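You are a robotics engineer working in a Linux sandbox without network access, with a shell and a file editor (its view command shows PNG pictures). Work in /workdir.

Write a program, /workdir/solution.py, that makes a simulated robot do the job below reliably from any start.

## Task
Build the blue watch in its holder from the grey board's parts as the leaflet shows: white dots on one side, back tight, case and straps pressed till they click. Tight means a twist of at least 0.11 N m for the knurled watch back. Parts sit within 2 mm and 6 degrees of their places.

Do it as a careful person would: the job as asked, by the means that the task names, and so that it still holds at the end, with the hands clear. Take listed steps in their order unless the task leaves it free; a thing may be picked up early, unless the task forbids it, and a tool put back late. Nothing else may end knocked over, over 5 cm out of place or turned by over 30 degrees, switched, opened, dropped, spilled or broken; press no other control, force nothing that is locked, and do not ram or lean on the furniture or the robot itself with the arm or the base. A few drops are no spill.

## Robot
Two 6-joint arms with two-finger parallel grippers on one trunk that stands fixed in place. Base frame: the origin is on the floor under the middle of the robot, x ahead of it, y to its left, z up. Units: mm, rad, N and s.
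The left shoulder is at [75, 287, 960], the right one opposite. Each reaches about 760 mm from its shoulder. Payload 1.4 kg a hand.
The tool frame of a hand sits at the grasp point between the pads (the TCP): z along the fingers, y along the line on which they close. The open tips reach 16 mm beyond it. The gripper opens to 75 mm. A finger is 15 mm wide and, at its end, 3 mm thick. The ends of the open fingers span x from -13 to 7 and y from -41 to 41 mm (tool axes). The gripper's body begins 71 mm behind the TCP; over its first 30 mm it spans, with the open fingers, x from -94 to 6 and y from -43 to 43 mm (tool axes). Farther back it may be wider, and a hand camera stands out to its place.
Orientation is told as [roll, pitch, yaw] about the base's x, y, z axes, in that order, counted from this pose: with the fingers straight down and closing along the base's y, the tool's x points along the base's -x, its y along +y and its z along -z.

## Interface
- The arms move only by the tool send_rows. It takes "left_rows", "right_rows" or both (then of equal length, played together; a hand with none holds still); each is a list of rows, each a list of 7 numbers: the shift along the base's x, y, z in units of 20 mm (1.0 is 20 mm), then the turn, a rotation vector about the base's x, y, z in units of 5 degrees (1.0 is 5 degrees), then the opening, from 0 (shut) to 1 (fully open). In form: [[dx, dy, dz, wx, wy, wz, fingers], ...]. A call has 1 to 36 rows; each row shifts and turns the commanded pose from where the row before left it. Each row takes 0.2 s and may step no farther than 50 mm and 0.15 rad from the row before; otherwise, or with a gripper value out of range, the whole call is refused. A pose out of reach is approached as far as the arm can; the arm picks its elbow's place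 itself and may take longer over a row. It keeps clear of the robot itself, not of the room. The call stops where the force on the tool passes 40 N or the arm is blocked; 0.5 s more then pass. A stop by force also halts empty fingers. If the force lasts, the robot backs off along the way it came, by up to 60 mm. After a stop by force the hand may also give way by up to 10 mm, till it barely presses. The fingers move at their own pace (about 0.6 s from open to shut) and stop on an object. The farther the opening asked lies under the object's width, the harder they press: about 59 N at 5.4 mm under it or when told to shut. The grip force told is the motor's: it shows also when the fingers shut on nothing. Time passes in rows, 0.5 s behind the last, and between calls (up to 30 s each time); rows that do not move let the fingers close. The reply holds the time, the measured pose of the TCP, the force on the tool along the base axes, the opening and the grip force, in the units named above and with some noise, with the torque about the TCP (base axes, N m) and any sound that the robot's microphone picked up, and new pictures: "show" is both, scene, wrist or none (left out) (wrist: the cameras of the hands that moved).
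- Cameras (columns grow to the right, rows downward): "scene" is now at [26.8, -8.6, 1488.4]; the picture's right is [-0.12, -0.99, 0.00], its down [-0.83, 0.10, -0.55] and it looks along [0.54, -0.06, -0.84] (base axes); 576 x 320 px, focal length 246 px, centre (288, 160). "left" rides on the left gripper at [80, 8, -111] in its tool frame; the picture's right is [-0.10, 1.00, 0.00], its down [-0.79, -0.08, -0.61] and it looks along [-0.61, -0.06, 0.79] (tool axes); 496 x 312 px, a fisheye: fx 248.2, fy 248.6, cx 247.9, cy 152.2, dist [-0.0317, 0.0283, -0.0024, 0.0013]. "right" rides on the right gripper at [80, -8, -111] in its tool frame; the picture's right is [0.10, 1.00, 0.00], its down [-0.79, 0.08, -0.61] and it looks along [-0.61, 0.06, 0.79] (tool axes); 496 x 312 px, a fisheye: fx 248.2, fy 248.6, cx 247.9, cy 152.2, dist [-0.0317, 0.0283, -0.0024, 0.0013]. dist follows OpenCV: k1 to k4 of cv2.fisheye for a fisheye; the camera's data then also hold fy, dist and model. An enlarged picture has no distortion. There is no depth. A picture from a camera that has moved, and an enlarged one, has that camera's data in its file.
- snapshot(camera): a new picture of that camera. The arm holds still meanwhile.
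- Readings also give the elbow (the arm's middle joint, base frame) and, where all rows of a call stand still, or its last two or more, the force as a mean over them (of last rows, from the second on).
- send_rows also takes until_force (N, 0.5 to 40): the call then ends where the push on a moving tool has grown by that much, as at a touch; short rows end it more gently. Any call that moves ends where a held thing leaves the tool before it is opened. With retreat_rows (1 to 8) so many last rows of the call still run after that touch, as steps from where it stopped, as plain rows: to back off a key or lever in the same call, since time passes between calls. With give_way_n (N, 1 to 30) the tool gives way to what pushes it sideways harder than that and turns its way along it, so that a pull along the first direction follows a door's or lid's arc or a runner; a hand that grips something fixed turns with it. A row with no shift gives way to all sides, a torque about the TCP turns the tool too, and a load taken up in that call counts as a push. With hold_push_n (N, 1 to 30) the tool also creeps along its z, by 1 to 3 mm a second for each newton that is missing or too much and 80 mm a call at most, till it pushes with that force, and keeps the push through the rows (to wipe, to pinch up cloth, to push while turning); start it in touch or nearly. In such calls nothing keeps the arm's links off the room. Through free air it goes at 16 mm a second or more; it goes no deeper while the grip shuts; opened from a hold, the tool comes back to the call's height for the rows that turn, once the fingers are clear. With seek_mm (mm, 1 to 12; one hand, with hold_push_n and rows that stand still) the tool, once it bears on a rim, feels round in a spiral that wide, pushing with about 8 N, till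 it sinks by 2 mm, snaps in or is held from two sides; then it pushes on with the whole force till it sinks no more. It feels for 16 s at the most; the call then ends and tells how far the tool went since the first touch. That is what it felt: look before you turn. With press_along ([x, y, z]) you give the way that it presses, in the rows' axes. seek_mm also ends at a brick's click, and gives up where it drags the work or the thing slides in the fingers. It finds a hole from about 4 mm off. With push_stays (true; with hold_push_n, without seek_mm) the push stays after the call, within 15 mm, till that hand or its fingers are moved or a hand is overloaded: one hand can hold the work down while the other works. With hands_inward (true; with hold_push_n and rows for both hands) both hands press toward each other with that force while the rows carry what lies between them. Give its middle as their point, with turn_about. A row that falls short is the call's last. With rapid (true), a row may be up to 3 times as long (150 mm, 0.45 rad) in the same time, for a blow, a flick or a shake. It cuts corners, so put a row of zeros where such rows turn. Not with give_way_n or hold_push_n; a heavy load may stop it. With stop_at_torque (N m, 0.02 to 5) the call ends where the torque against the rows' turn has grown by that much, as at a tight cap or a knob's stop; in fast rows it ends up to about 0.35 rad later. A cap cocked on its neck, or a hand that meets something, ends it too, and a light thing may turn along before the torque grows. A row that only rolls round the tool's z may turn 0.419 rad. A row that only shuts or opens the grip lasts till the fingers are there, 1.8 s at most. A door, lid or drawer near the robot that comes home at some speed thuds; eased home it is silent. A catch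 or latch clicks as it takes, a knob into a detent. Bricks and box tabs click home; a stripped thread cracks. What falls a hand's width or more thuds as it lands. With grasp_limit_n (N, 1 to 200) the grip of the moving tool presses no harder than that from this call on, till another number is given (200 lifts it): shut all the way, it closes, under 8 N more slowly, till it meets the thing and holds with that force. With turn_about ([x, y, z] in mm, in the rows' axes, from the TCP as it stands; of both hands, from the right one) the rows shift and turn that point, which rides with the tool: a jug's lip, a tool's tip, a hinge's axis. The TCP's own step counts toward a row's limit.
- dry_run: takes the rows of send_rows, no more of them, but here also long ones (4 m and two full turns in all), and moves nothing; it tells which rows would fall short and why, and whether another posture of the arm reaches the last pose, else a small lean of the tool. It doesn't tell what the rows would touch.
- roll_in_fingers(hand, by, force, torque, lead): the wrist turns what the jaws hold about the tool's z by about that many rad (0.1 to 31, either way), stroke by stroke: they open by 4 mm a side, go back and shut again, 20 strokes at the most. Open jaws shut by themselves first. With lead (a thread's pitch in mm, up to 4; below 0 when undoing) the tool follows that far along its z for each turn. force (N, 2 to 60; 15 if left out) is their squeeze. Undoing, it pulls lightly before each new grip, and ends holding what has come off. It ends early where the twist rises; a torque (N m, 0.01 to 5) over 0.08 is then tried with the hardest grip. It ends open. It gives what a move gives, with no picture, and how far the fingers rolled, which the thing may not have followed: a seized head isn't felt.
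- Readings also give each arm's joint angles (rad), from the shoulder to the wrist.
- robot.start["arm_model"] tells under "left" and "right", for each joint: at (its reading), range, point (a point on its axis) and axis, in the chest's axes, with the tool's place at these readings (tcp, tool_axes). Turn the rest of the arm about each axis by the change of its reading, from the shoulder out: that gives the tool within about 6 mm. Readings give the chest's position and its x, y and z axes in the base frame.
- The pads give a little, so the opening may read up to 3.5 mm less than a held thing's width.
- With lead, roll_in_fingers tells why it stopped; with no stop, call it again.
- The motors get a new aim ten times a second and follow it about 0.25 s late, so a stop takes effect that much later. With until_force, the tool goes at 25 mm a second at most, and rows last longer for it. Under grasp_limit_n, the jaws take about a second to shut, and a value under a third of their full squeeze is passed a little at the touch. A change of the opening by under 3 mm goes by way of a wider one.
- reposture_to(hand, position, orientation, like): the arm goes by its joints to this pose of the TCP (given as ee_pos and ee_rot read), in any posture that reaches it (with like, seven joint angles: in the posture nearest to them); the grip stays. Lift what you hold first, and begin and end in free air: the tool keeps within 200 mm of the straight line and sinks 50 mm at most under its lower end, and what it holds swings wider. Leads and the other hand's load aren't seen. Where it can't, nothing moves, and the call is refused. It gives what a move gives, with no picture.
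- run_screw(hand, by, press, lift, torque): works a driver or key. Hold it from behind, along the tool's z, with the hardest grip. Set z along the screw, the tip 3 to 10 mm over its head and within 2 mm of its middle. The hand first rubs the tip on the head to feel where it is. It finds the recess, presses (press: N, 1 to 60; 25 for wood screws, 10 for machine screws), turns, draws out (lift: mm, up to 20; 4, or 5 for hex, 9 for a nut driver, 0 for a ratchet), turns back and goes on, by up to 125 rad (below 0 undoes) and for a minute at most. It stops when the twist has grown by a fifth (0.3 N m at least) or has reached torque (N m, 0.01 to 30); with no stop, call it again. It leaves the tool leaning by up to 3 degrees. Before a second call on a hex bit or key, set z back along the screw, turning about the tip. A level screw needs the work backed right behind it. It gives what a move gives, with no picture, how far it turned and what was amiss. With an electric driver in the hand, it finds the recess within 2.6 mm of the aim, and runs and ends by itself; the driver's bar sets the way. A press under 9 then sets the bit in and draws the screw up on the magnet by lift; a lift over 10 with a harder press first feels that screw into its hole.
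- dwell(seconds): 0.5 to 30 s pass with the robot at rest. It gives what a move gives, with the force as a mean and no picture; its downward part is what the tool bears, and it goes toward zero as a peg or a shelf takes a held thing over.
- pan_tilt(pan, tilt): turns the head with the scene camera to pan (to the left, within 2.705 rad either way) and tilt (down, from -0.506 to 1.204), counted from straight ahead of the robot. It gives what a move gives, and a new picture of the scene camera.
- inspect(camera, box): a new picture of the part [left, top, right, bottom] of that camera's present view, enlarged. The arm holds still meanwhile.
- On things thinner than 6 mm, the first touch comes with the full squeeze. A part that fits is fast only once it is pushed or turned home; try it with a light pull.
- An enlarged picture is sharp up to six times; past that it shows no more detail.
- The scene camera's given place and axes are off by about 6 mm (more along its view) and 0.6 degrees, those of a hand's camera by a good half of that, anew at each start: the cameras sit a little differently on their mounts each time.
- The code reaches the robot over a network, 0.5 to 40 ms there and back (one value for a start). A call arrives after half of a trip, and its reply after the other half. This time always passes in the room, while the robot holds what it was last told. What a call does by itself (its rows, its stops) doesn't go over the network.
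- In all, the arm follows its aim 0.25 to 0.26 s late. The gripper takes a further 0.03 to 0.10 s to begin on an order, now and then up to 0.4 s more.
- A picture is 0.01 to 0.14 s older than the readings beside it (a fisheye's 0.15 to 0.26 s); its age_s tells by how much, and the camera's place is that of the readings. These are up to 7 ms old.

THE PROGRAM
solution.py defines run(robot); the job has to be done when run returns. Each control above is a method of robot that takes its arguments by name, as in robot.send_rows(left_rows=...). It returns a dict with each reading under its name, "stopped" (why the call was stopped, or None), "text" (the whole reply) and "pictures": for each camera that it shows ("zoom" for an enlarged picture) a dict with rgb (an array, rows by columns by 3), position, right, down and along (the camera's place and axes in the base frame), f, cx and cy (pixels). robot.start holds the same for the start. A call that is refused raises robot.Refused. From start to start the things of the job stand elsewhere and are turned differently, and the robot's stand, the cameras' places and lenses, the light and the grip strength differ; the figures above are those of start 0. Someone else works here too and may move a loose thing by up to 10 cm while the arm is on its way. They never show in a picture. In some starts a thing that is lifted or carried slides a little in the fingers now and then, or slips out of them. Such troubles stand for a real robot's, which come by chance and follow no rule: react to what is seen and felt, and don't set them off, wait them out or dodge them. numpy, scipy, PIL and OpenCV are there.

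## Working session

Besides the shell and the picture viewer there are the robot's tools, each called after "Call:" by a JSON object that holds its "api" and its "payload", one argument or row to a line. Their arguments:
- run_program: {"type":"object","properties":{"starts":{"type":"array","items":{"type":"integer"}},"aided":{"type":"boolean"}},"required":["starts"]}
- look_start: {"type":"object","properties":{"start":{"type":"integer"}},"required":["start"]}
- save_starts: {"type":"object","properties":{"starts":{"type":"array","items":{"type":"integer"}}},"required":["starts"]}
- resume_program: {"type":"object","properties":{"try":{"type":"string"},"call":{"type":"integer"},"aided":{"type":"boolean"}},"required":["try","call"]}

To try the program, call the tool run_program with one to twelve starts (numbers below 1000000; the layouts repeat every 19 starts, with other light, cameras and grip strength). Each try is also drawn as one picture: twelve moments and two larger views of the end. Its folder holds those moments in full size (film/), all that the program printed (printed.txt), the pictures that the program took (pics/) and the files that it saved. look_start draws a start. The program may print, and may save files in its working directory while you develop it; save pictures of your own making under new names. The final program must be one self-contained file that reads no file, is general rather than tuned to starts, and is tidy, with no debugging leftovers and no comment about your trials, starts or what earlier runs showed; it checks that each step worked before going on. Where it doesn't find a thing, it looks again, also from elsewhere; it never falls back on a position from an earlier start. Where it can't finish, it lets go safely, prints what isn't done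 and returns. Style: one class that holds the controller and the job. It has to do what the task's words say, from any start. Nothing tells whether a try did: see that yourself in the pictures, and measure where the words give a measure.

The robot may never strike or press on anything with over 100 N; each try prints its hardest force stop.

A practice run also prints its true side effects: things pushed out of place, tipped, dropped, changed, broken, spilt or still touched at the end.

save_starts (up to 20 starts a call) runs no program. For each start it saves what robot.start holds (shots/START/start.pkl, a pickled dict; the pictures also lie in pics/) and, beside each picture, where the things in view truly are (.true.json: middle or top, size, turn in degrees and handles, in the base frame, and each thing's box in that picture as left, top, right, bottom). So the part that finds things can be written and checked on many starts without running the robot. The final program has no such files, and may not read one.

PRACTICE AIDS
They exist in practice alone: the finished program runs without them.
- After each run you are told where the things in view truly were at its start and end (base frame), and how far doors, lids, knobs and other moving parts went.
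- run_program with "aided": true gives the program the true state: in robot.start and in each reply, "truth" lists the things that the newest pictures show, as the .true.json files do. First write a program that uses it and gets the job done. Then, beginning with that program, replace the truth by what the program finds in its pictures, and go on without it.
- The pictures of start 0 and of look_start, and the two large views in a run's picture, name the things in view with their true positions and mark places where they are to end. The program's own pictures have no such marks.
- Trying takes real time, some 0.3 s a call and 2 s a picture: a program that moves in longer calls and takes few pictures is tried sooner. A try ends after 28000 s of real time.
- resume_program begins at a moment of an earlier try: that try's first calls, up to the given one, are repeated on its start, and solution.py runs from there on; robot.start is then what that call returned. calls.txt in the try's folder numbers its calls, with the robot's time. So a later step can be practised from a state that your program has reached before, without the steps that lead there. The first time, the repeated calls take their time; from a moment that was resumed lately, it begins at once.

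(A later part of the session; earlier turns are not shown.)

Call:
{"api": "run_program", "payload": {
  "starts": [38,39,40,42,45,46,48,49],
  "aided": true
}}

```text
start 38: the program ran to its end; ended at 1352 s after 954 calls; force stops 0; side effects: wa board is still touched; picture: runs/044_start38/film.png
truly, at the start (base frame, mm): orange bezel middle [578.0, -78.0, 797.0], turned -100.0 degrees; round display board middle [549.0, -245.0, 798.0], turned -100.0 degrees; yellow retaining ring middle [512.0, -66.0, 797.0], turned -100.0 degrees; blue watch case middle [421.0, -99.0, 792.0], turned 133.0 degrees; knurled watch back middle [499.0, -140.0, 798.0], turned -100.0 degrees; buckle strap middle [485.0, -223.0, 797.0], turned -100.0 degrees; holed strap middle [443.0, -168.0, 797.0], turned 80.0 degrees; watch kit board middle [509.0, -152.0, 787.0], turned -100.0 degrees; watch holder middle [460.0, 160.0, 793.0], turned -90.0 degrees; case back middle [680.0, -270.0, 785.0], turned -90.0 degrees; circuit board middle [685.0, -205.0, 790.0], turned -55.0 degrees; open watch head middle [685.0, -205.0, 789.0], turned -90.0 degrees; watch leaflet middle [629.0, 238.0, 913.0], turned -84.0 degrees; smudged case back middle [680.0, -318.0, 785.0], turned -90.0 degrees; circuit board middle [690.0, -150.0, 790.0], turned -90.0 degrees; open watch head middle [690.0, -150.0, 789.0], turned -90.0 degrees
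truly, at the end (base frame, mm): orange bezel middle [460.0, 159.0, 798.0], turned 164.0 degrees; round display board middle [461.0, 159.0, 802.0], turned -79.0 degrees; yellow retaining ring middle [512.0, -66.0, 797.0], turned -100.0 degrees; blue watch case middle [460.0, 159.0, 803.0], turned 90.0 degrees; knurled watch back middle [499.0, -140.0, 798.0], turned -100.0 degrees; buckle strap middle [485.0, -223.0, 797.0], turned -100.0 degrees; holed strap middle [444.0, -168.0, 797.0], turned 80.0 degrees; watch holder middle [460.0, 160.0, 793.0], turned -90.0 degrees; watch leaflet middle [629.0, 238.0, 913.0], turned -84.0 degrees; watch kit board middle [509.0, -152.0, 787.0], turned -100.0 degrees; antistatic brush middle [719.0, -75.0, 786.0], turned 0.0 degrees; circuit board middle [690.0, -150.0, 790.0], turned -90.0 degrees; open watch head middle [690.0, -150.0, 789.0], turned -90.0 degrees; bottom gift box lid middle [881.0, 61.0, 834.0], turned to -0.0 degrees (shut 0.0, open 150.0); bottom gift box middle [884.0, 60.0, 807.0], turned -94.0 degrees; circuit board middle [685.0, -205.0, 790.0], turned -55.0 degrees
truly, parts that move: top gift box lid turns from 0 (shut) to 150 (open) degrees: -0 at the start, -0 to -0 on the way, -0 at the end; bottom gift box lid turns from 0 (shut) to 150 (open) degrees: -0 at the start, -0 to -0 on the way, -0 at the end
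The watch is built.
dev abort

start 39: the program ran to its end; ended at 1352 s after 969 calls; force stops 0; side effects: none; picture: runs/044_start39/film.png
truly, at the start (base frame, mm): orange bezel middle [510.0, -34.0, 797.0], turned -89.0 degrees; round display board middle [514.0, -204.0, 798.0], turned -89.0 degrees; yellow retaining ring middle [443.0, -36.0, 797.0], turned -89.0 degrees; blue watch case middle [405.0, -383.0, 786.0], turned -21.0 degrees; knurled watch back middle [445.0, -111.0, 798.0], turned -89.0 degrees; buckle strap middle [447.0, -195.0, 797.0], turned -89.0 degrees; holed strap middle [396.0, -149.0, 797.0], turned 91.0 degrees; watch holder middle [410.0, 160.0, 793.0], turned -90.0 degrees; watch kit board middle [457.0, -121.0, 787.0], turned -89.0 degrees; watch leaflet middle [592.0, 276.0, 913.0], turned -96.0 degrees
truly, at the end (base frame, mm): orange bezel middle [410.0, 160.0, 798.0], turned -180.0 degrees; round display board middle [409.0, 160.0, 802.0], turned -62.0 degrees; yellow retaining ring middle [443.0, -36.0, 797.0], turned -89.0 degrees; blue watch case middle [410.0, 160.0, 803.0], turned -90.0 degrees; knurled watch back middle [445.0, -111.0, 798.0], turned -89.0 degrees; buckle strap middle [447.0, -195.0, 797.0], turned -89.0 degrees; holed strap middle [396.0, -149.0, 797.0], turned 91.0 degrees; watch holder middle [410.0, 160.0, 793.0], turned -90.0 degrees; watch leaflet middle [592.0, 276.0, 913.0], turned -96.0 degrees; watch kit board middle [457.0, -121.0, 787.0], turned -89.0 degrees; antistatic brush middle [669.0, -75.0, 786.0], turned 0.0 degrees; circuit board middle [640.0, -150.0, 790.0], turned -90.0 degrees; open watch head middle [640.0, -150.0, 789.0], turned -90.0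 degrees; circuit board middle [635.0, -205.0, 790.0], turned -55.0 degrees; open watch head middle [635.0, -205.0, 789.0], turned -90.0 degrees; bottom gift box middle [834.0, 60.0, 807.0], turned -94.0 degrees
truly, parts that move: test jig power switch slides from 0 (shut) to 12 (open) mm: 0 at the start, 0 to 0 on the way, 0 at the end; first part of the holed strap turns from -40 (shut) to 40 (open) degrees: 0.3 at the start, 0.3 to 0.3 on the way, 0.3 at the end; press ram slides from 0 (shut) to 42 (open) mm: 0 at the start, 0 to 0 on the way, 0 at the end
The watch is built.
dev abort

start 40: the program ran to its end; ended at 1351 s after 933 calls; force stops 0; side effects: none; picture: runs/044_start40/film.png
truly, at the start (base frame, mm): orange bezel middle [510.0, -40.0, 797.0], turned -90.0 degrees; round display board middle [510.0, -210.0, 798.0], turned -90.0 degrees; yellow retaining ring middle [443.0, -40.0, 797.0], turned -90.0 degrees; blue watch case middle [477.0, -375.0, 786.0], turned -160.0 degrees; knurled watch back middle [443.0, -115.0, 798.0], turned -90.0 degrees; buckle strap middle [443.0, -199.0, 797.0], turned -90.0 degrees; holed strap middle [393.0, -152.0, 797.0], turned 90.0 degrees; watch holder middle [410.0, 160.0, 793.0], turned -90.0 degrees; watch kit board middle [455.0, -125.0, 787.0], turned -90.0 degrees; watch leaflet middle [596.0, 244.0, 913.0], turned -87.0 degrees
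truly, at the end (base frame, mm): orange bezel middle [410.0, 159.0, 798.0], turned -149.0 degrees; round display board middle [410.0, 159.0, 802.0], turned -63.0 degrees; yellow retaining ring middle [443.0, -40.0, 797.0], turned -90.0 degrees; blue watch case middle [410.0, 159.0, 803.0], turned -90.0 degrees; knurled watch back middle [443.0, -115.0, 798.0], turned -90.0 degrees; buckle strap middle [443.0, -199.0, 797.0], turned -90.0 degrees; holed strap middle [393.0, -152.0, 797.0], turned 90.0 degrees; watch holder middle [410.0, 160.0, 793.0], turned -90.0 degrees; watch leaflet middle [596.0, 244.0, 913.0], turned -87.0 degrees; watch kit board middle [455.0, -125.0, 787.0], turned -90.0 degrees; antistatic brush middle [669.0, -75.0, 786.0], turned 0.0 degrees; circuit board middle [640.0, -150.0, 790.0], turned -90.0 degrees; open watch head middle [640.0, -150.0, 789.0], turned -90.0 degrees; bottom gift box lid middle [831.0, 61.0, 834.0], turned to -0.0 degrees (shut 0.0, open 150.0); circuit board middle [635.0, -205.0, 790.0], turned -55.0 degrees; open watch head middle [635.0, -205.0, 789.0], turned -90.0 degrees
truly, parts that move: test jig power switch slides from 0 (shut) to 12 (open) mm: 0 at the start, 0 to 0 on the way, 0 at the end; bottom gift box lid turns from 0 (shut) to 150 (open) degrees: -0 at the start, -0 to -0 on the way, -0 at the end; top gift box lid turns from 0 (shut) to 150 (open) degrees: -0 at the start, -0 to -0 on the way, -0 at the end; press ram slides from 0 (shut) to 42 (open) mm: 0 at the start, 0 to 0 on the way, 0 at the end
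The watch is built.
dev abort

start 42: the program ran to its end; ended at 1351 s after 931 calls; force stops 0; side effects: none; picture: runs/044_start42/film.png
truly, at the start (base frame, mm): orange bezel middle [494.0, -42.0, 797.0], turned -80.0 degrees; round display board middle [522.0, -210.0, 798.0], turned -80.0 degrees; yellow retaining ring middle [428.0, -53.0, 797.0], turned -80.0 degrees; blue watch case middle [362.0, -53.0, 792.0], turned 144.0 degrees; knurled watch back middle [440.0, -127.0, 798.0], turned -80.0 degrees; buckle strap middle [454.0, -211.0, 797.0], turned -80.0 degrees; holed strap middle [397.0, -172.0, 797.0], turned 100.0 degrees; watch holder middle [410.0, 210.0, 793.0], turned -90.0 degrees; watch kit board middle [454.0, -135.0, 787.0], turned -80.0 degrees; watch leaflet middle [606.0, 335.0, 913.0], turned -81.0 degrees
truly, at the end (base frame, mm): orange bezel middle [410.0, 209.0, 798.0], turned -136.0 degrees; round display board middle [411.0, 209.0, 802.0], turned -61.0 degrees; yellow retaining ring middle [428.0, -53.0, 797.0], turned -80.0 degrees; blue watch case middle [410.0, 209.0, 803.0], turned -90.0 degrees; knurled watch back middle [440.0, -127.0, 798.0], turned -80.0 degrees; buckle strap middle [454.0, -211.0, 797.0], turned -80.0 degrees; holed strap middle [397.0, -172.0, 797.0], turned 100.0 degrees; watch holder middle [410.0, 210.0, 793.0], turned -90.0 degrees; watch leaflet middle [606.0, 335.0, 913.0], turned -81.0 degrees; watch kit board middle [454.0, -135.0, 787.0], turned -80.0 degrees; antistatic brush middle [669.0, -25.0, 786.0], turned 0.0 degrees; circuit board middle [640.0, -100.0, 790.0], turned -90.0 degrees; open watch head middle [640.0, -100.0, 789.0], turned -90.0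 degrees
truly, parts that move: bottom gift box lid turns from 0 (shut) to 150 (open) degrees: -0 at the start, -0 to -0 on the way, -0 at the end; top gift box lid turns from 0 (shut) to 150 (open) degrees: -0 at the start, -0 to -0 on the way, -0 at the end
The watch is built.
dev abort

start 45: the program ran to its end; ended at 1350 s after 955 calls; force stops 0; side effects: none; picture: runs/044_start45/film.png
truly, at the start (base frame, mm): orange bezel middle [556.0, -96.0, 797.0], turned -91.0 degrees; round display board middle [553.0, -266.0, 798.0], turned -91.0 degrees; yellow retaining ring middle [489.0, -95.0, 797.0], turned -91.0 degrees; blue watch case middle [570.0, -437.0, 786.0], turned 37.0 degrees; knurled watch back middle [488.0, -170.0, 798.0], turned -91.0 degrees; buckle strap middle [486.0, -254.0, 797.0], turned -91.0 degrees; holed strap middle [437.0, -206.0, 797.0], turned 89.0 degrees; watch holder middle [460.0, 110.0, 793.0], turned -90.0 degrees; watch kit board middle [499.0, -180.0, 787.0], turned -91.0 degrees; watch leaflet middle [641.0, 193.0, 913.0], turned -87.0 degrees
truly, at the end (base frame, mm): orange bezel middle [460.0, 110.0, 798.0], turned -134.0 degrees; round display board middle [459.0, 110.0, 802.0], turned -67.0 degrees; yellow retaining ring middle [489.0, -95.0, 797.0], turned -91.0 degrees; blue watch case middle [460.0, 110.0, 803.0], turned -90.0 degrees; knurled watch back middle [488.0, -170.0, 798.0], turned -91.0 degrees; buckle strap middle [486.0, -254.0, 797.0], turned -91.0 degrees; holed strap middle [437.0, -206.0, 797.0], turned 89.0 degrees; watch holder middle [460.0, 110.0, 793.0], turned -90.0 degrees; watch leaflet middle [641.0, 193.0, 913.0], turned -87.0 degrees;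 watch kit board middle [499.0, -180.0, 787.0], turned -91.0 degrees; antistatic brush middle [719.0, -125.0, 786.0], turned 0.0 degrees; circuit board middle [690.0, -200.0, 790.0], turned -90.0 degrees; open watch head middle [690.0, -200.0, 789.0], turned -90.0 degrees
truly, parts that move: bottom gift box lid turns from 0 (shut) to 150 (open) degrees: -0 at the start, -0 to -0 on the way, -0 at the end; top gift box lid turns from 0 (shut) to 150 (open) degrees: -0 at the start, -0 to -0 on the way, -0 at the end; press ram slides from 0 (shut) to 42 (open) mm: 0 at the start, 0 to 0 on the way, 0 at the end
The watch is built.
dev abort

start 46: the program ran to its end; ended at 1350 s after 964 calls; force stops 0; side effects: wa board is still touched; picture: runs/044_start46/film.png
truly, at the start (base frame, mm): orange bezel middle [551.0, 21.0, 797.0], turned -90.0 degrees; round display board middle [552.0, -149.0, 798.0], turned -90.0 degrees; yellow retaining ring middle [484.0, 21.0, 797.0], turned -90.0 degrees; blue watch case middle [545.0, -248.0, 786.0], turned 56.0 degrees; knurled watch back middle [484.0, -54.0, 798.0], turned -90.0 degrees; buckle strap middle [485.0, -138.0, 797.0], turned -90.0 degrees; holed strap middle [435.0, -91.0, 797.0], turned 90.0 degrees; watch holder middle [460.0, 210.0, 793.0], turned -90.0 degrees; watch kit board middle [496.0, -64.0, 787.0], turned -90.0 degrees; watch leaflet middle [646.0, 340.0, 913.0], turned -80.0 degrees
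truly, at the end (base frame, mm): orange bezel middle [460.0, 209.0, 798.0], turned -151.0 degrees; round display board middle [459.0, 209.0, 805.0], turned -76.0 degrees; yellow retaining ring middle [484.0, 21.0, 797.0], turned -90.0 degrees; blue watch case middle [460.0, 209.0, 803.0], turned -90.0 degrees; knurled watch back middle [484.0, -54.0, 798.0], turned -90.0 degrees; buckle strap middle [485.0, -138.0, 797.0], turned -90.0 degrees; holed strap middle [435.0, -91.0, 797.0], turned 90.0 degrees; watch holder middle [460.0, 210.0, 793.0], turned -90.0 degrees; watch leaflet middle [646.0, 340.0, 913.0], turned -80.0 degrees; watch kit board middle [496.0, -64.0, 787.0], turned -90.0 degrees; antistatic brush middle [719.0, -25.0, 786.0], turned 0.0 degrees; circuit board middle [690.0, -100.0, 790.0], turned -90.0 degrees; open watch head middle [690.0, -100.0, 789.0], turned -90.0 degrees; bottom gift box lid middle [881.0, 111.0, 834.0], turned to -0.0 degrees (shut 0.0, open 150.0); circuit board middle [685.0, -155.0, 790.0], turned -55.0 degrees; open watch head middle [685.0, -155.0, 789.0], turned -90.0 degrees
truly, parts that move: bottom gift box lid turns from 0 (shut) to 150 (open) degrees: -0 at the start, -0 to -0 on the way, -0 at the end; press ram slides from 0 (shut) to 42 (open) mm: 0 at the start, 0 to 0 on the way, 0 at the end; press lever turns from 0 (shut) to 90 (open) degrees: -0 at the start, -0 to -0 on the way, -0 at the end
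The watch is built.
dev abort

start 48: the program ran to its end; ended at 1351 s after 861 calls; force stops 0; side effects: none; picture: runs/044_start48/film.png
truly, at the start (base frame, mm): orange bezel middle [512.0, -148.0, 797.0], turned -89.0 degrees; round display board middle [516.0, -318.0, 798.0], turned -89.0 degrees; yellow retaining ring middle [445.0, -149.0, 797.0], turned -89.0 degrees; blue watch case middle [356.0, -219.0, 791.0], turned -62.0 degrees; knurled watch back middle [447.0, -224.0, 798.0], turned -89.0 degrees; buckle strap middle [449.0, -309.0, 797.0], turned -89.0 degrees; holed strap middle [398.0, -263.0, 797.0], turned 91.0 degrees; watch holder middle [410.0, 110.0, 793.0], turned -90.0 degrees; watch kit board middle [459.0, -234.0, 787.0], turned -89.0 degrees; case back middle [630.0, -320.0, 785.0], turned -90.0 degrees; watch leaflet middle [582.0, 220.0, 913.0], turned -94.0 degrees; smudged case back middle [630.0, -368.0, 785.0], turned -90.0 degrees; circuit board middle [635.0, -255.0, 790.0], turned -55.0 degrees; open watch head middle [635.0, -255.0, 789.0], turned -90.0 degrees; circuit board middle [640.0, -200.0, 790.0], turned -90.0 degrees; open watch head middle [640.0, -200.0, 789.0], turned -90.0 degrees
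truly, at the end (base frame, mm): orange bezel middle [410.0, 109.0, 798.0], turned -165.0 degrees; round display board middle [410.0, 109.0, 803.0], turned -65.0 degrees; yellow retaining ring middle [445.0, -149.0, 797.0], turned -89.0 degrees; blue watch case middle [410.0, 109.0, 803.0], turned -90.0 degrees; knurled watch back middle [447.0, -224.0, 798.0], turned -89.0 degrees; buckle strap middle [449.0, -309.0, 797.0], turned -89.0 degrees; holed strap middle [398.0, -263.0, 797.0], turned 91.0 degrees; watch holder middle [410.0, 110.0, 793.0], turned -90.0 degrees; watch leaflet middle [582.0, 220.0, 913.0], turned -94.0 degrees; watch kit board middle [459.0, -234.0, 787.0], turned -89.0 degrees; antistatic brush middle [669.0, -125.0, 786.0], turned 0.0 degrees; circuit board middle [640.0, -200.0, 790.0], turned -90.0 degrees; open watch head middle [640.0, -200.0, 789.0], turned -90.0 degrees; bottom gift box lid middle [831.0, 11.0, 834.0], turned to -0.0 degrees (shut 0.0, open 150.0); circuit board middle [635.0, -255.0, 790.0], turned -55.0 degrees; open watch head middle [635.0, -255.0, 789.0], turned -90.0 degrees
truly, parts that move: test jig power switch slides from 0 (shut) to 12 (open) mm: 0 at the start, 0 to 0 on the way, 0 at the end; top gift box lid turns from 0 (shut) to 150 (open) degrees: -0 at the start, -0 to -0 on the way, -0 at the end; bottom gift box lid turns from 0 (shut) to 150 (open) degrees: -0 at the start, -0 to -0 on the way, -0 at the end
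The watch is built.
dev abort

start 49: the program ran to its end; ended at 1351 s after 917 calls; force stops 0; side effects: none; picture: runs/044_start49/film.png
truly, at the start (base frame, mm): orange bezel middle [555.0, -44.0, 797.0], turned -87.0 degrees; round display board middle [563.0, -214.0, 798.0], turned -87.0 degrees; yellow retaining ring middle [488.0, -47.0, 797.0], turned -87.0 degrees; blue watch case middle [425.0, -365.0, 786.0], turned -121.0 degrees; knurled watch back middle [492.0, -122.0, 798.0], turned -87.0 degrees; buckle strap middle [495.0, -206.0, 797.0], turned -87.0 degrees; holed strap middle [443.0, -161.0, 797.0], turned 93.0 degrees; watch holder middle [460.0, 160.0, 793.0], turned -90.0 degrees; watch kit board middle [504.0, -131.0, 787.0], turned -87.0 degrees
truly, at the end (base frame, mm): orange bezel middle [460.0, 159.0, 798.0], turned 151.0 degrees; round display board middle [459.0, 159.0, 802.0], turned -61.0 degrees; blue watch case middle [460.0, 159.0, 803.0], turned -90.0 degrees; knurled watch back middle [492.0, -122.0, 798.0], turned -87.0 degrees; buckle strap middle [495.0, -206.0, 797.0], turned -87.0 degrees; holed strap middle [443.0, -161.0, 797.0], turned 93.0 degrees; watch holder middle [460.0, 160.0, 793.0], turned -90.0 degrees; watch leaflet middle [663.0, 255.0, 913.0], turned -84.0 degrees; watch kit board middle [504.0, -131.0, 787.0], turned -87.0 degrees; antistatic brush middle [719.0, -75.0, 786.0], turned 0.0 degrees; circuit board middle [690.0, -150.0, 790.0], turned -90.0 degrees; open watch head middle [690.0, -150.0, 789.0], turned -90.0 degrees; circuit board middle [685.0, -205.0, 790.0], turned -55.0 degrees; bottom gift box lid middle [881.0, 61.0, 834.0], turned to -0.0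 degrees (shut 0.0, open 150.0); open watch head middle [685.0, -205.0, 789.0], turned -90.0 degrees; bottom gift box middle [884.0, 60.0, 807.0], turned -94.0 degrees
truly, parts that move: bottom gift box lid turns from 0 (shut) to 150 (open) degrees: -0 at the start, -0 to -0 on the way, -0 at the end
The watch is built.
dev abort
```

```bash
cd /workdir && for d in runs/044_start*; do echo "== $d"; grep -E "^  (STATE|TRY|DROP|PINCH|rubbed)|MISHAP" $d/dev.txt | sed 's/  */ /g; s/rpy.*\] \[/ F[/' | awk '/STATE/{printf "%s\n", $0; next} {printf "%s |", $0}' | cut -c1-230 | head -22; echo; done
```

```text
== runs/044_start38
 DROP rim | STATE [-0.5 -0.1 0.2 0.3 -0.4 0.2] 1.89
 PINCH w 14.1 7.4 [0.34 6.21 4.29]  F[-1.1, -0.3, 1.2] | DROP 13.9 [-1.1 -1.2 13.7 -0.1 -1.1 -1.3] 1.93 14.1 [-0.1, 0.9, -0.3] | STATE [-0.2 -0.2 1.4 3.9 -3.8 0.8] 1.88
 TRY pinch | PINCH w 14.3 10.8 [-0.24 5.92 6.41]  F[-1.6, -0.2, 1.3] | STATE [-0.4 -0.3 0.2 0.2 -0.3 5.7] 1.88
 PINCH w 14.2 9.2 [-0.13 7.49 4.15]  F[-1.6, 1.0, 0.5] | DROP 14.8 [ 0.1 -0.4 14.8 0.3 -0.8 7.3] 1.92 14.2 [2.3, -0.2, -0.2] | STATE [ 0.2 -0.4 0.2 0.4 -0.1 5.6] 1.88
 PINCH w 14.2 11.3 [-0.2 7.02 4.88]  F[-1.4, -0.7, 0.8] | DROP 14.2 [-0.4 -0.3 13.9 1. -0.3 6.4] 1.95 14.1 [-0.1, 0.0, -2.0] | STATE [-0. -0.5 0.2 0.2 -0.3 5.7] 1.88
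 PINCH w 14.0 8.8 [0.12 5.43 3.99]  F[0.3, 0.1, 1.9] | DROP 7.1 [-0.1 -1.9 6.5 0.1 -0.3 4.9] 1.93 14.0 [0.8, 0.2, -1.4] | STATE [ 0.1 0.3 0.2 0.1 -0.5 5.1] 1.9
 PINCH w 14.1 9.6 [-0.32 7.66 4.21]  F[-0.9, 0.4, 0.6] | DROP 16.4 [ 1.5 0.9 16.4 0.3 -0.6 6.4] 1.89 14.0 [0.3, 0.2, -1.0] | STATE [-0.4 -0.1 0.3 0.2 -0.2 4.8] 1.88
 PINCH w 14.3 9.6 [-0.06 7.38 4.79]  F[-1.1, -0.1, -0.2] | DROP 10.2 [-0.1 0.6 11.2 -1.6 -0.9 4.9] 1.87 14.3 [1.4, -0.3, -0.3] | STATE [-0.1 -0.3 0.3 0.1 -0.2 5.7] 1.87
 PINCH w 0.0 44.3 [2.21 5.57 8.5 ]  F[-1.4, 0.4, 4.2] | STATE [-0.5 0.1 0.3 0. 0.1 13. ] 1.84
 PINCH w 14.1 11.4 [-1.44 8.52 4.65]  F[-1.0, -0.5, -0.4] | DROP 6.6 [-0.5 0.7 7.3 -0.5 -2.3 11.5] 1.84 14.1 [0.1, -0.8, -1.5] | STATE [ 0.4 -0.1 0.3 0.2 -0.3 12.6] 1.88
 PINCH w 13.9 9.7 [-0.74 7.25 4.88]  F[-1.3, 0.4, -0.1] | DROP 14.6 [-0.8 -0.2 14.7 -0.4 -0.8 12.3] 1.89 13.9 [0.7, 0.2, -0.8] | STATE [-0.4 0.1 0.3 0.1 -0. 11. ] 1.85
 PINCH w 14.1 7.8 [-1.09 7.26 4.87]  F[-0.5, 0.1, -0.4] | DROP 7.7 [-0.4 -0.5 8.4 -1.9 -3. 10.6] 1.93 14.1 [0.0, -0.2, -1.5] | STATE [ 0.4 -0.3 0.2 0.3 -0.1 11.3] 1.9
 PINCH w 14.3 9.2 [-0.69 6.87 4.38]  F[-1.2, 0.6, 2.6] | DROP 14.2 [-1.6 0.8 13.7 0.4 -0. 13.2] 1.91 14.3 [-0.3, -1.0, -0.9] | STATE [ 0.4 -0.4 0.2 0.2 -0.4 7.8] 1.86
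 PINCH w 14.0 8.2 [0.32 6.08 4.27]  F[-0.4, -0.1, 1.3] | DROP 14.8 [-0.1 -0.3 14.5 0.6 -0.7 8.3] 1.9 14.0 [0.4, 0.0, -1.2] | STATE [-0.4 -0.3 0.3 0.1 -0.3 10.8] 1.85

== runs/044_start39
 DROP rim | STATE [ 0.3 -0.1 0.4 0.5 -0.1 -1.3] 1.78
 PINCH w 13.8 8.9 [0.65 7.02 4.66]  F[-1.4, 0.2, 2.7] | DROP 14.3 [-0.7 -0.1 14.2 0.3 -0.1 -1.4] 1.86 13.8 [-0.4, -0.7, -0.7] | STATE [-0.1 -0.3 0.3 0.5 0.1 1.4] 1.82
 PINCH w 14.4 9.6 [0.62 6.35 6.04]  F[-1.3, 1.0, 4.2] | DROP 16.2 [ 2.1 -0.8 16.1 0.1 -1.1 2.3] 1.81 14.4 [0.9, 0.4, -0.1] | STATE [ 0.5 -0.1 0.3 0.7 0.2 12.8] 1.8
 PINCH w 13.7 10.4 [-0.58 7.47 5.24]  F[-1.0, 1.1, 3.3] | DROP 6.9 [ 0.4 0.7 6.9 1.9 -0.4 11.7] 1.82 13.7 [1.3, 0.3, -0.1] | STATE [-0. 0.1 0.3 0.4 0. 12.1] 1.87
 PINCH w 14.1 9.5 [-0.77 7.51 5.09]  F[-1.7, 0.4, 2.7] | DROP 6.1 [-0.9 2.8 8.5 -0.4 -2.9 11.7] 1.74 14.1 [0.2, 0.0, -1.2] | STATE [-0.3 -0.2 0.3 0.5 -0. 10.8] 1.82
 PINCH w 14.3 6.9 [-0.97 5.63 5.5 ]  F[-1.2, 0.4, 3.3] | DROP 13.4 [-3.1 -0. 13.2 0.3 0.1 11.5] 1.82 13.8 [-0.2, 0.1, -2.0] | STATE [-0.3 -0.3 0.3 0.4 -0. 9.8] 1.78
 PINCH w 0.1 40.9 [0.32 3.72 9.13]  F[-2.0, 0.1, 3.3] | STATE [-0.4 -0. 1.4 2. -4.7 14.4] 1.78
 TRY rub up | rubbed [ 2.22 2.24 -0.1 ] [-1.8, -1.2, 3.9] | STATE [-0.9 -0.8 0.4 0.3 1.4 10.9] 1.63
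 PINCH w 14.3 14.5 [-1.97 5.34 6.58]  F[-1.4, 0.0, 1.5] | DROP 14.9 [-1.3 0.8 15.7 7. -2.1 11.7] 1.53 14.3 [0.0, 0.2, -0.7] | STATE [ 1. -0.3 0.3 -1. 4.7 11.3] 1.62
 TRY pinch | PINCH w 0.2 25.7 [2.04 6.1 9.31]  F[-1.4, 1.2, 3.3] | STATE [-0.5 -0.1 0.3 0.4 -0.2 17.5] 1.79
 PINCH w 14.2 9.5 [-0.81 6.26 5.63]  F[-0.5, -0.3, 4.2] | DROP 14.8 [ 1.7 -1.1 14.1 0.4 -0.4 19.6] 1.81 14.2 [-0.5, 0.5, 0.0] | STATE [-0.1 0.6 0.4 -0.5 0.8 13.9] 1.61
 PINCH w 14.3 7.7 [-1.36 7.27 5.08]  F[-0.5, 0.4, 2.1] | DROP 6.6 [-1.3 1.9 7.4 1.9 0.2 13.7] 1.82 14.3 [0.7, -0.7, -0.9] | STATE [-0.3 -0.1 0.3 0.6 -0.2 15.2] 1.79
 PINCH w 14.2 8.1 [-1.25 6.8 5.13]  F[-0.6, -0.7, 2.7] | DROP 14.0 [-0.8 -0.4 14. 0.4 -0.3 16.1] 1.78 14.2 [0.4, 0.5, -0.6] | STATE [-0.4 -0.1 0.3 0.3 0. 21.8] 1.39
 PINCH w 0.0 28.2 [0.36 3.56 9.41]  F[-2.0, 0.9, 3.8] |

== runs/044_start40
 DROP rim | STATE [ 0.2 0.3 0.3 0.4 -0.4 -0.7] 1.9
 PINCH w 14.1 12.6 [0.55 6.97 4.37]  F[-0.9, 0.6, 1.7] | DROP 13.7 [-1.2 -0.4 13.2 -0. -0.3 -0.6] 1.95 14.1 [1.9, -0.4, -0.6] | STATE [-0.3 0.1 1.3 2.3 -4.6 -1.5] 1.9
 TRY pinch | PINCH w 14.1 12.0 [1.35 7.15 6.42]  F[-1.1, -0.3, 3.5] | STATE [-0.3 -0. 0.3 0.6 -0. 5.4] 1.87
 PINCH w 14.0 13.1 [0.45 6.78 5.02]  F[-1.4, 0.6, 2.1] | DROP 13.8 [-0.2 0.2 13.4 0.3 0.9 5.7] 1.95 14.0 [0.2, 0.2, -0.7] | STATE [ 0.5 0.2 0.3 0.4 -0. 5.9] 1.91
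 PINCH w 14.2 13.2 [1.11 6.78 4.77]  F[-2.0, 0.0, 3.1] | DROP 13.1 [ 2. 1. 12.3 0.3 -0.3 6.5] 1.89 14.2 [-0.4, 0.1, -1.0] | STATE [ 0.4 -0.2 0.3 0.3 -0.1 8.2] 1.9
 PINCH w 14.1 9.0 [0.34 8.02 5.29]  F[-0.9, 1.2, 0.0] | DROP 6.8 [ 0.8 -0.5 7.4 -0.6 -1.9 7.2] 1.87 14.1 [1.0, 0.5, 0.0] | STATE [-0.3 0.2 0.3 0.5 -0. 6.8] 1.87
 PINCH w 0.0 29.8 [3.97 5.8 8.8 ]  F[-1.0, -0.2, 4.0] | STATE [-0.4 0.2 1.4 1.6 -4.8 12.7] 1.87
 TRY rub up | rubbed [ 2.34 2.15 -0.19] [-2.4, -1.2, 5.9] | STATE [-0.4 0.1 1.3 0.2 -4.7 12.9] 1.89
 TRY pinch | PINCH w 13.8 13.5 [-1.59 6.81 5.99]  F[-0.3, 0.1, 2.5] | STATE [-0.4 -0. 0.4 -0.2 0.1 13.1] 1.67
 PINCH w 13.9 13.1 [-0.88 7.78 4.42]  F[-0.5, -0.3, 1.7] | DROP 15.0 [ 0.5 -0.6 14.6 -0.2 -0.2 12.7] 1.84 13.9 [1.0, 1.1, -0.6] | STATE [-0.3 0.3 0.3 0.4 0. 12.9] 1.9
 PINCH w 0.1 16.6 [3.13 6.3 8.82]  F[-0.1, -0.1, 2.1] | STATE [-0.5 -0. 0.3 0.1 0.3 18.9] 1.88
 PINCH w 14.2 9.2 [-2.3 6.56 4.53]  F[-1.8, 0.4, 2.1] | DROP 13.4 [-1.9 -0.3 13.1 0. 0.1 19.2] 1.82 14.1 [-0.4, 0.4, -0.5] | STATE [ 0.4 0.2 0.3 0.1 0.4 13.7] 1.67
 PINCH w 0.0 24.8 [2.29 5.69 9.07]  F[-0.8, 0.1, 2.7] | STATE [-0.5 -0.1 0.4 0.2 0. 22.4] 1.55
 PINCH w 14.1 13.2 [-3.12 7.42 4.63]  F[-2.4, 0.5, 0.9] | DROP 14.3 [-0.4 0.7 14.5 0.5 -1.5 22.4] 1.89 14.0 [0.3, 0.6, -0.9] | STATE [ 0.2 -0.5 0.4 0.2 -0.1 22.6] 1.5
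 PINCH w 0.1 27.1 [2.71 5.06 8.65]  F[-1.4, 1.2, 2.3] | STATE [-0.5 -0.2 0.5 0.3 0. 23.9] 1.43
 PINCH w 0.0 23.0 [0.94 4.2 8.72]  F[-0.6, -0.3, 2.9] | STATE [-0.5 -0.3 0.5 0.2 0.1 25.5] 1.4

== runs/044_start42
 DROP rim | STATE [-0.3 -0.3 0.2 0.4 -0.4 2.3] 1.84
 PINCH w 0.0 42.8 [1.63 6.1 9.43]  F[-1.0, -0.4, 2.7] | STATE [-0.4 -0.3 0.2 0.4 -0.3 2.8] 1.82
 PINCH w 0.1 11.7 [1.98 5.49 9.86]  F[-0.5, 0.4, 5.2] | STATE [-0.5 -0.2 0.2 0.4 -0.4 3.8] 1.82
 PINCH w 14.0 10.5 [0.37 6.14 5.4 ]  F[-0.2, 0.7, 4.9] | DROP 14.6 [ 0.6 -0.5 14.3 0.3 -1.3 5.4] 1.86 14.0 [0.3, 0.3, -0.5] | STATE [-0.4 0. 0.2 0.3 -0.3 5.9] 1.83
 PINCH w 0.0 43.2 [1.52 6.13 9.33]  F[-0.3, 0.5, 3.8] | STATE [-0.4 0. 1.3 0.4 -5. 9.8] 1.84
 TRY rub up | rubbed [ 6.97 0.34 -1.57] [-2.4, 1.0, 3.7] | STATE [ 0.4 -0.3 0.2 0.5 -0.1 10.8] 1.84
 PINCH w 14.0 9.4 [-0.5 6.19 6.04]  F[-0.6, 0.7, 4.4] | DROP 8.6 [ 0.7 0.1 8.6 -0.1 -0. 11.5] 1.86 14.0 [-0.3, 0.4, -0.2] | STATE [-0.4 0.3 0.4 0.3 -0.2 17.2] 1.82
 PINCH w 0.1 30.3 [0.06 5.08 9.73]  F[-2.0, 1.0, 3.3] | STATE [-0.6 -0.1 0.4 0.2 -0.1 18.3] 1.82
 PINCH w 13.8 14.5 [-1.71 5.69 6.85]  F[-1.3, -0.3, 2.5] | DROP 15.1 [-0.4 -0.3 15.3 -0.3 -0.4 20.2] 1.85 13.7 [-0.4, -0.6, -0.5] | STATE [-0.1 0.3 0.3 0.4 -0.3 16.6] 1.86
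 PINCH w 0.0 24.1 [0.36 5.04 9.72]  F[-1.9, 0.0, 2.5] | STATE [-0.5 -0.1 0.5 0.1 0.1 21.8] 1.53
 PINCH w 14.1 11.8 [-1.38 4.73 6.49]  F[-1.4, 0.0, 5.0] | DROP 13.7 [ 0.2 0.4 13.6 0.2 -0.3 23.9] 1.83 14.0 [0.6, 0.0, -0.7] | STATE [ 0. -0.3 0.4 0. 0. 24.6] 1.44
 PINCH w 14.0 11.9 [-1.78 5.16 6.22]  F[-1.6, 0.0, 4.5] | DROP 6.0 [-1.9 1.3 7.5 -0.4 0.5 22. ] 1.66 14.0 [0.3, -0.6, -0.6] | STATE [ 0.1 -0.4 0.4 0.2 0. 25.8] 1.4
 PINCH w 13.8 13.5 [-1.41 5.06 6.85]  F[-1.4, 0.7, 3.2] | DROP 13.6 [-0.1 -0. 13.7 0.2 0.2 28.2] 1.8 13.8 [-1.0, 0.5, -0.2] | STATE [ 0.2 -0.4 0.4 -0. 0.1 26.3] 1.44
 PINCH w 14.1 12.7 [-2.5 4.7 6.81]  F[-1.1, 0.8, 2.8] | DROP 6.4 [-1.3 0.3 7. 0.5 0. 25.7] 1.66 14.1 [0.2, 0.1, -2.0] | STATE [-0.4 -0.3 0.5 0. 0.3 26.3] 1.41
 PINCH w 14.4 10.7 [-2.02 6.24 5.94]  F[-1.5, 0.7, 3.2] | DROP 6.2 [-0. 3. 8. 2.2 0.3 26.8] 1.8 14.4 [0.8, -0.2, -1.0] |

== runs/044_start45
 DROP rim | STATE [ 0.2 -0.2 0.3 0.3 -0.5 1.4] 1.92
 PINCH w 14.1 7.5 [-0.52 7.88 4.17]  F[-0.8, 0.4, 0.2] | DROP 15.1 [-0.5 0.2 14.4 -0.2 -0.2 1.3] 1.96 14.1 [0.8, 0.0, -1.1] | STATE [ 0.1 -0.3 0.3 0. -0.3 -0.3] 1.91
 PINCH w 14.1 13.8 [0.92 6.19 4.63]  F[-1.3, 0.9, 4.6] | DROP 15.7 [ 1.9 -1.8 14.6 -0.2 -0.7 1.3] 1.9 14.1 [-0.1, 0.1, -0.8] | STATE [ 0.1 0.4 0.3 0.2 -0.3 2.8] 1.92
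 PINCH w 14.1 8.6 [0.2 7.7 4.67]  F[-1.7, 0.1, 1.9] | DROP 7.6 [-0.2 0.5 7.1 0.9 -0.5 2.4] 1.94 14.1 [1.2, -0.5, -0.2] | STATE [-0.2 -0.3 0.2 0.1 -0.2 4.1] 1.9
 PINCH w 13.8 14.1 [0.96 6.46 4.6 ]  F[-1.5, 0.0, 3.7] | DROP 6.8 [ 1. -0.9 5.1 1.1 -0.9 3.3] 2.0 13.7 [0.5, -1.3, -0.2] | STATE [ 0.4 0. 0.2 0.1 -0.1 6.6] 1.94
 PINCH w 13.9 13.1 [-0.62 7.99 4.23]  F[-0.7, -0.6, 1.9] | DROP 14.5 [ 1.5 -0. 13.8 -0.2 -0.9 7.5] 1.95 13.9 [1.4, 0.3, -0.1] | STATE [-0.4 0.1 0.3 0. 0. 10.3] 1.93
 PINCH w 13.9 14.2 [-0.62 6.1 4.71]  F[-1.7, 1.5, 3.4] | DROP 16.6 [ 2.1 1.8 17.2 -0.3 -1.7 10.9] 1.73 13.9 [1.6, -0.1, -0.5] | STATE [-0.4 0.2 0.2 0. 0.1 12.2] 1.9
 PINCH w 14.3 9.1 [-0.44 7.75 5.02]  F[-0.4, -0.5, 0.6] | DROP 14.3 [-0.3 -0.1 14.1 -0.3 -1.5 13.1] 1.94 14.3 [-1.2, 0.8, -1.5] | STATE [-0.1 -0.3 0.3 -0. 0. 15.3] 1.87
 PINCH w 13.9 13.2 [-1.4 6.61 4.91]  F[-0.8, -0.5, 2.7] | DROP 7.0 [-1.1 1.1 7. 1.5 -0.4 14.5] 1.91 13.9 [0.2, 1.0, -1.2] | STATE [-0.2 0.1 0.3 0.1 0.1 15.3] 1.9
 PINCH w 14.0 8.5 [-0.73 6.91 4.7 ]  F[-1.8, 0.9, 2.7] | DROP 14.5 [ 1.1 -0.1 14.1 -0.1 -1.2 15.7] 1.94 13.9 [0.7, -0.2, -0.7] | STATE [ 0.4 -0.1 0.3 0.1 0. 15. ] 1.91
 PINCH w 14.1 8.4 [-0.54 5.08 5.83]  F[-2.1, 0.5, 3.4] | DROP 7.2 [ 0.2 0.9 6.5 1.4 -0.2 14.1] 1.89 14.1 [0.9, -1.1, -0.3] | STATE [ 0.5 -0.1 0.2 0.2 0.2 15.2] 1.91
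 PINCH w 13.9 10.5 [-1.85 6.72 4.75]  F[0.3, -0.3, 2.4] | DROP 13.3 [-1. -0.9 13. 0.1 -0.9 16.6] 1.89 13.8 [0.1, -0.9, -0.9] | STATE [-0. 0.3 0.4 0.1 0.1 18.3] 1.9
 PINCH w 14.2 10.0 [-1.08 6.58 4.83]  F[-2.7, 1.8, 3.2] | DROP 13.9 [-0.4 -0.2 12.7 -0. 0.2 18.2] 1.92 14.2 [-0.7, 0.4, -0.4] | STATE [-0.1 0.5 0.3 -0.2 0.1 12.9] 1.71
 PINCH w 0.0 40.0 [2.03 5.17 9.06]  F[-1.6, 0.3, 3.8] |

== runs/044_start46
 DROP rim | STATE [-0.2 -0.3 0.3 0.1 -0.1 9.2] 1.88
 PINCH w 14.0 12.9 [0.13 5.32 5.48]  F[-0.6, 0.9, 4.9] | DROP 13.8 [ 0.6 0.2 13.5 0.1 -0.4 9.3] 1.93 14.0 [-0.4, 0.1, -1.4] | STATE [ 0.5 -0.1 0.3 0.3 -0.2 14.3] 1.88
 PINCH w 13.9 12.8 [-0.52 5.95 5.58]  F[-1.5, 0.7, 4.8] | DROP 7.4 [-0.1 0.4 7.5 0.1 -0.2 14.4] 1.92 13.9 [1.1, 0.2, -0.9] | STATE [ 0.5 -0. 0.3 0.2 0. 15.7] 1.9
 PINCH w 13.7 12.8 [-1.43 6.67 4.56]  F[-1.2, 0.4, 2.1] | DROP 14.4 [ 0.2 -1.1 14.1 0.6 -0. 16.4] 1.91 13.7 [0.6, -0.8, -0.9] | STATE [ 0.4 -0.1 0.3 0.3 -0.1 12.3] 1.89
 PINCH w 0.0 15.4 [2.96 5.74 9.18]  F[-2.1, -0.5, 3.4] | STATE [-0.3 -0.2 0.3 0.2 -0.1 13. ] 1.89
 PINCH w 13.9 13.4 [-1.65 8.21 4.89]  F[0.8, 0.2, 3.4] | DROP 7.6 [-0.8 -0.1 7.4 -0.2 0.5 12.6] 1.93 13.9 [2.4, -0.3, -0.9] | STATE [-0.1 0.3 0.3 0.2 -0.1 13.4] 1.89
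 PINCH w 13.9 12.9 [-0.9 5.75 5.31]  F[-1.6, -0.2, 5.6] | DROP 13.3 [-0.7 1.8 15.3 0. -1.1 15. ] 1.76 13.9 [-0.5, -0.3, -1.2] | STATE [ 0.3 0.3 0.3 0.3 0. 12.7] 1.9
 PINCH w 13.8 13.0 [-0.95 7.26 4.88]  F[-2.8, 0.9, 4.0] | DROP 14.6 [-1. -0. 14.3 0.3 0.3 13.8] 1.92 13.8 [0.2, 0.0, -0.7] | STATE [ 0.3 0. 1.3 -1.5 4.9 13.9] 1.93
 TRY pinch | PINCH w 13.9 12.8 [0.46 6.89 7.88]  F[-0.8, -0.1, 2.6] | STATE [ 0.3 0. 0.3 0.3 0. 14.3] 1.88
 PINCH w 14.0 13.8 [-1.55 7.23 4.75]  F[-2.2, 0.1, 3.4] | DROP 6.1 [-0.7 0.7 5.8 1.3 -0.6 14.7] 1.89 14.0 [1.7, -1.0, -0.4] | STATE [-0.4 -0.1 0.4 0.2 0.2 18.6] 1.87
 PINCH w 14.2 8.2 [-1.73 5.31 5.57]  F[-2.3, 0.5, 2.5] | DROP 13.9 [-1.1 -0.3 13.8 0.3 -1.1 20.3] 1.84 14.1 [-0.2, 0.1, -0.8] | STATE [-0.3 0.3 0.4 0.2 -0. 22.3] 1.55
 PINCH w 13.9 13.2 [-0.82 6.38 5.53]  F[-1.7, 0.7, 4.9] | DROP 14.7 [ 1.8 -0.5 14.1 -0.1 -0.4 22.6] 1.91 13.9 [0.2, -0.1, -0.9] | STATE [ 0.6 0.2 0.6 -0.7 1.4 13.6] 1.65
 PINCH w 0.0 32.5 [3.57 7.14 9.34]  F[-0.6, 0.0, 1.4] | STATE [-0.4 -0.1 0.5 -0.4 0.7 13.9] 1.64
 PINCH w 0.0 38.5 [0.34 5.83 9.04]  F[-1.6, -0.2, 3.3] | STATE [-0.5 -0.1 0.5 -0.6 0.5 14.3] 1.63
 PINCH w 14.2 8.5 [-1.33 7.58 5.28]  F[-1.9, 0.6, -0.5] |

== runs/044_start48
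 DROP rim | STATE [-0.4 -0.1 0.4 0.5 -0.4 -0.3] 1.86
 PINCH w 0.0 42.8 [4.24 5.08 8.84]  F[-0.5, 0.6, 3.2] | STATE [-0.3 0.1 0.3 0.5 -0.3 5.8] 1.87
 PINCH w 13.8 14.5 [-0.74 7.1 4.82]  F[-1.0, -0.2, 1.2] | DROP 16.1 [ 1. -1.1 15.6 0.2 -0.1 6.9] 1.86 13.8 [-0.4, 0.6, 0.1] | STATE [-0.4 -0.1 0.3 0.6 -0.2 4.2] 1.85
 PINCH w 0.1 29.7 [2.43 3.72 9.05]  F[-0.7, 0.4, 1.9] | STATE [-0.4 -0.1 1.5 1.9 -4.9 13.9] 1.85
 TRY pinch | PINCH w 14.1 10.1 [-1.48 6.78 6.47]  F[-1.6, 0.8, 2.6] | STATE [-0.4 -0.2 0.4 0.3 0. 22.3] 1.54
 PINCH w 14.5 11.5 [-0.02 3.36 6.83]  F[-1.6, 0.3, 2.8] | DROP 6.3 [ 0.4 -0.4 5.8 1.6 -0.7 23. ] 1.81 14.5 [1.0, -0.4, -1.7] | STATE [-0.4 0.4 0.5 0.3 -0.1 24. ] 1.46
 PINCH w 14.1 8.0 [-1.79 5.35 5.06]  F[-1.1, 0.7, 4.5] | DROP 6.7 [-0.2 0.6 6.3 1.7 -0.6 23.1] 1.73 14.1 [0.6, -0.4, -0.2] | STATE [-0.1 0.3 0.5 0.2 -0. 24.3] 1.47
 PINCH w 14.3 7.4 [-2.15 5. 5.29]  F[-1.6, 1.0, 2.8] | DROP 6.1 [-0.1 0.8 5.9 1.8 -0.6 23.7] 1.76 14.3 [1.4, -1.0, -0.6] | STATE [ 0.3 -0.3 0.5 0.3 -0. 24.6] 1.39
 PINCH w 14.1 12.6 [-2.26 5.25 5.37]  F[-1.0, 1.1, 4.3] | DROP 14.5 [-0.2 0. 13.9 0.2 0. 26.1] 1.86 14.1 [0.2, 1.6, -0.8] | STATE [-0.1 -0.4 0.5 0.3 0.1 25.3] 1.44
 PINCH w 14.3 13.2 [-1.73 6.7 5.23]  F[-1.0, 0.4, 2.2] | DROP 14.0 [ 0.6 0.1 13.5 -0.3 -0.3 24.8] 1.81 14.3 [-0.3, -0.4, -1.5] | STATE [ 0.2 -0. 1.4 1.5 5. 23.5] 1.44
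 TRY rub up | rubbed [-3.13 -0.45 0.05] [2.0, 0.1, 6.9] | STATE [ 0.2 -0. 1.4 1.7 4.8 23.7] 1.44
 TRY pinch |

== runs/044_start49
 DROP rim | STATE [-0.4 -0.1 0.3 0.5 -0.1 1.2] 1.9
 PINCH w 13.9 12.9 [-0.11 6.35 4.86]  F[-0.9, -0.1, 5.6] | DROP 15.7 [-0. -1.7 14.7 0.1 0.1 2.9] 1.94 13.9 [1.5, 0.1, -0.5] | STATE [-0.2 0.3 0.4 0.5 -0. 8.3] 1.91
 PINCH w 14.2 13.5 [-0.94 5.93 5.61]  F[-1.8, 0.2, 3.1] | DROP 16.9 [ 1.7 -1.3 16.1 0.6 -2.5 9.6] 1.87 14.2 [0.7, 0.4, 0.0] | STATE [-0.3 0.2 0.4 0.3 -0.1 9.3] 1.92
 PINCH w 0.1 34.6 [-2.42 5.82 9.11]  F[-2.7, 0.9, 2.6] | STATE [-0.4 0. 1.5 1.7 -4.5 13.6] 1.92
 TRY rub up | rubbed [ 2.36 2.24 -0.02] [-5.2, -0.4, 4.6] | STATE [-0.4 -0. 1.4 1.7 -4.9 14. ] 1.94
 TRY pinch | PINCH w 14.3 8.9 [-1.49 5.7 7.34]  F[-1.8, 1.2, 3.4] | STATE [-0.3 -0.4 0.5 0.2 -0.1 22.7] 1.5
 PINCH w 14.1 8.5 [-1.31 5.79 5.93]  F[-0.6, 0.1, 4.0] | DROP 6.1 [-0.6 -0.3 4.9 1.3 -0.6 22.2] 2.01 14.1 [0.6, 0.1, -1.4] | STATE [-0.5 -0.3 0.4 0.3 -0.2 23.1] 1.51
 PINCH w 14.3 9.2 [-1.38 4.92 6.69]  F[-1.4, 0.6, 4.1] | DROP 6.0 [-0.5 -0.6 4.7 1.3 -0.6 23.7] 1.89 14.3 [1.2, 0.6, -1.5] | STATE [-0.2 -0.4 0.4 0.1 -0.1 24.4] 1.5
 PINCH w 14.4 7.9 [-1.95 4.69 5.54]  F[-2.4, 1.7, 5.8] | DROP 15.9 [ 1.2 -0.6 15. 0.6 -0.3 26.1] 1.95 14.4 [-0.6, 0.4, 0.0] | STATE [ 0.3 -0. 0.4 0.2 -0.1 28.4] 1.45
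 PINCH w 13.9 9.9 [-3.07 6.18 5.33]  F[-1.4, 0.0, 3.6] | DROP 15.6 [ 0.7 -0.6 14.9 0.1 -0.1 28.9] 2.0 13.9 [-0.5, 0.3, -1.1] | STATE [-0.5 0.5 1.6 -0.8 7.4 25.2] 1.4
 TRY pinch | PINCH w 13.7 12.8 [-2.64 8.32 6.21]  F[-0.8, -1.1, 1.0] |
```

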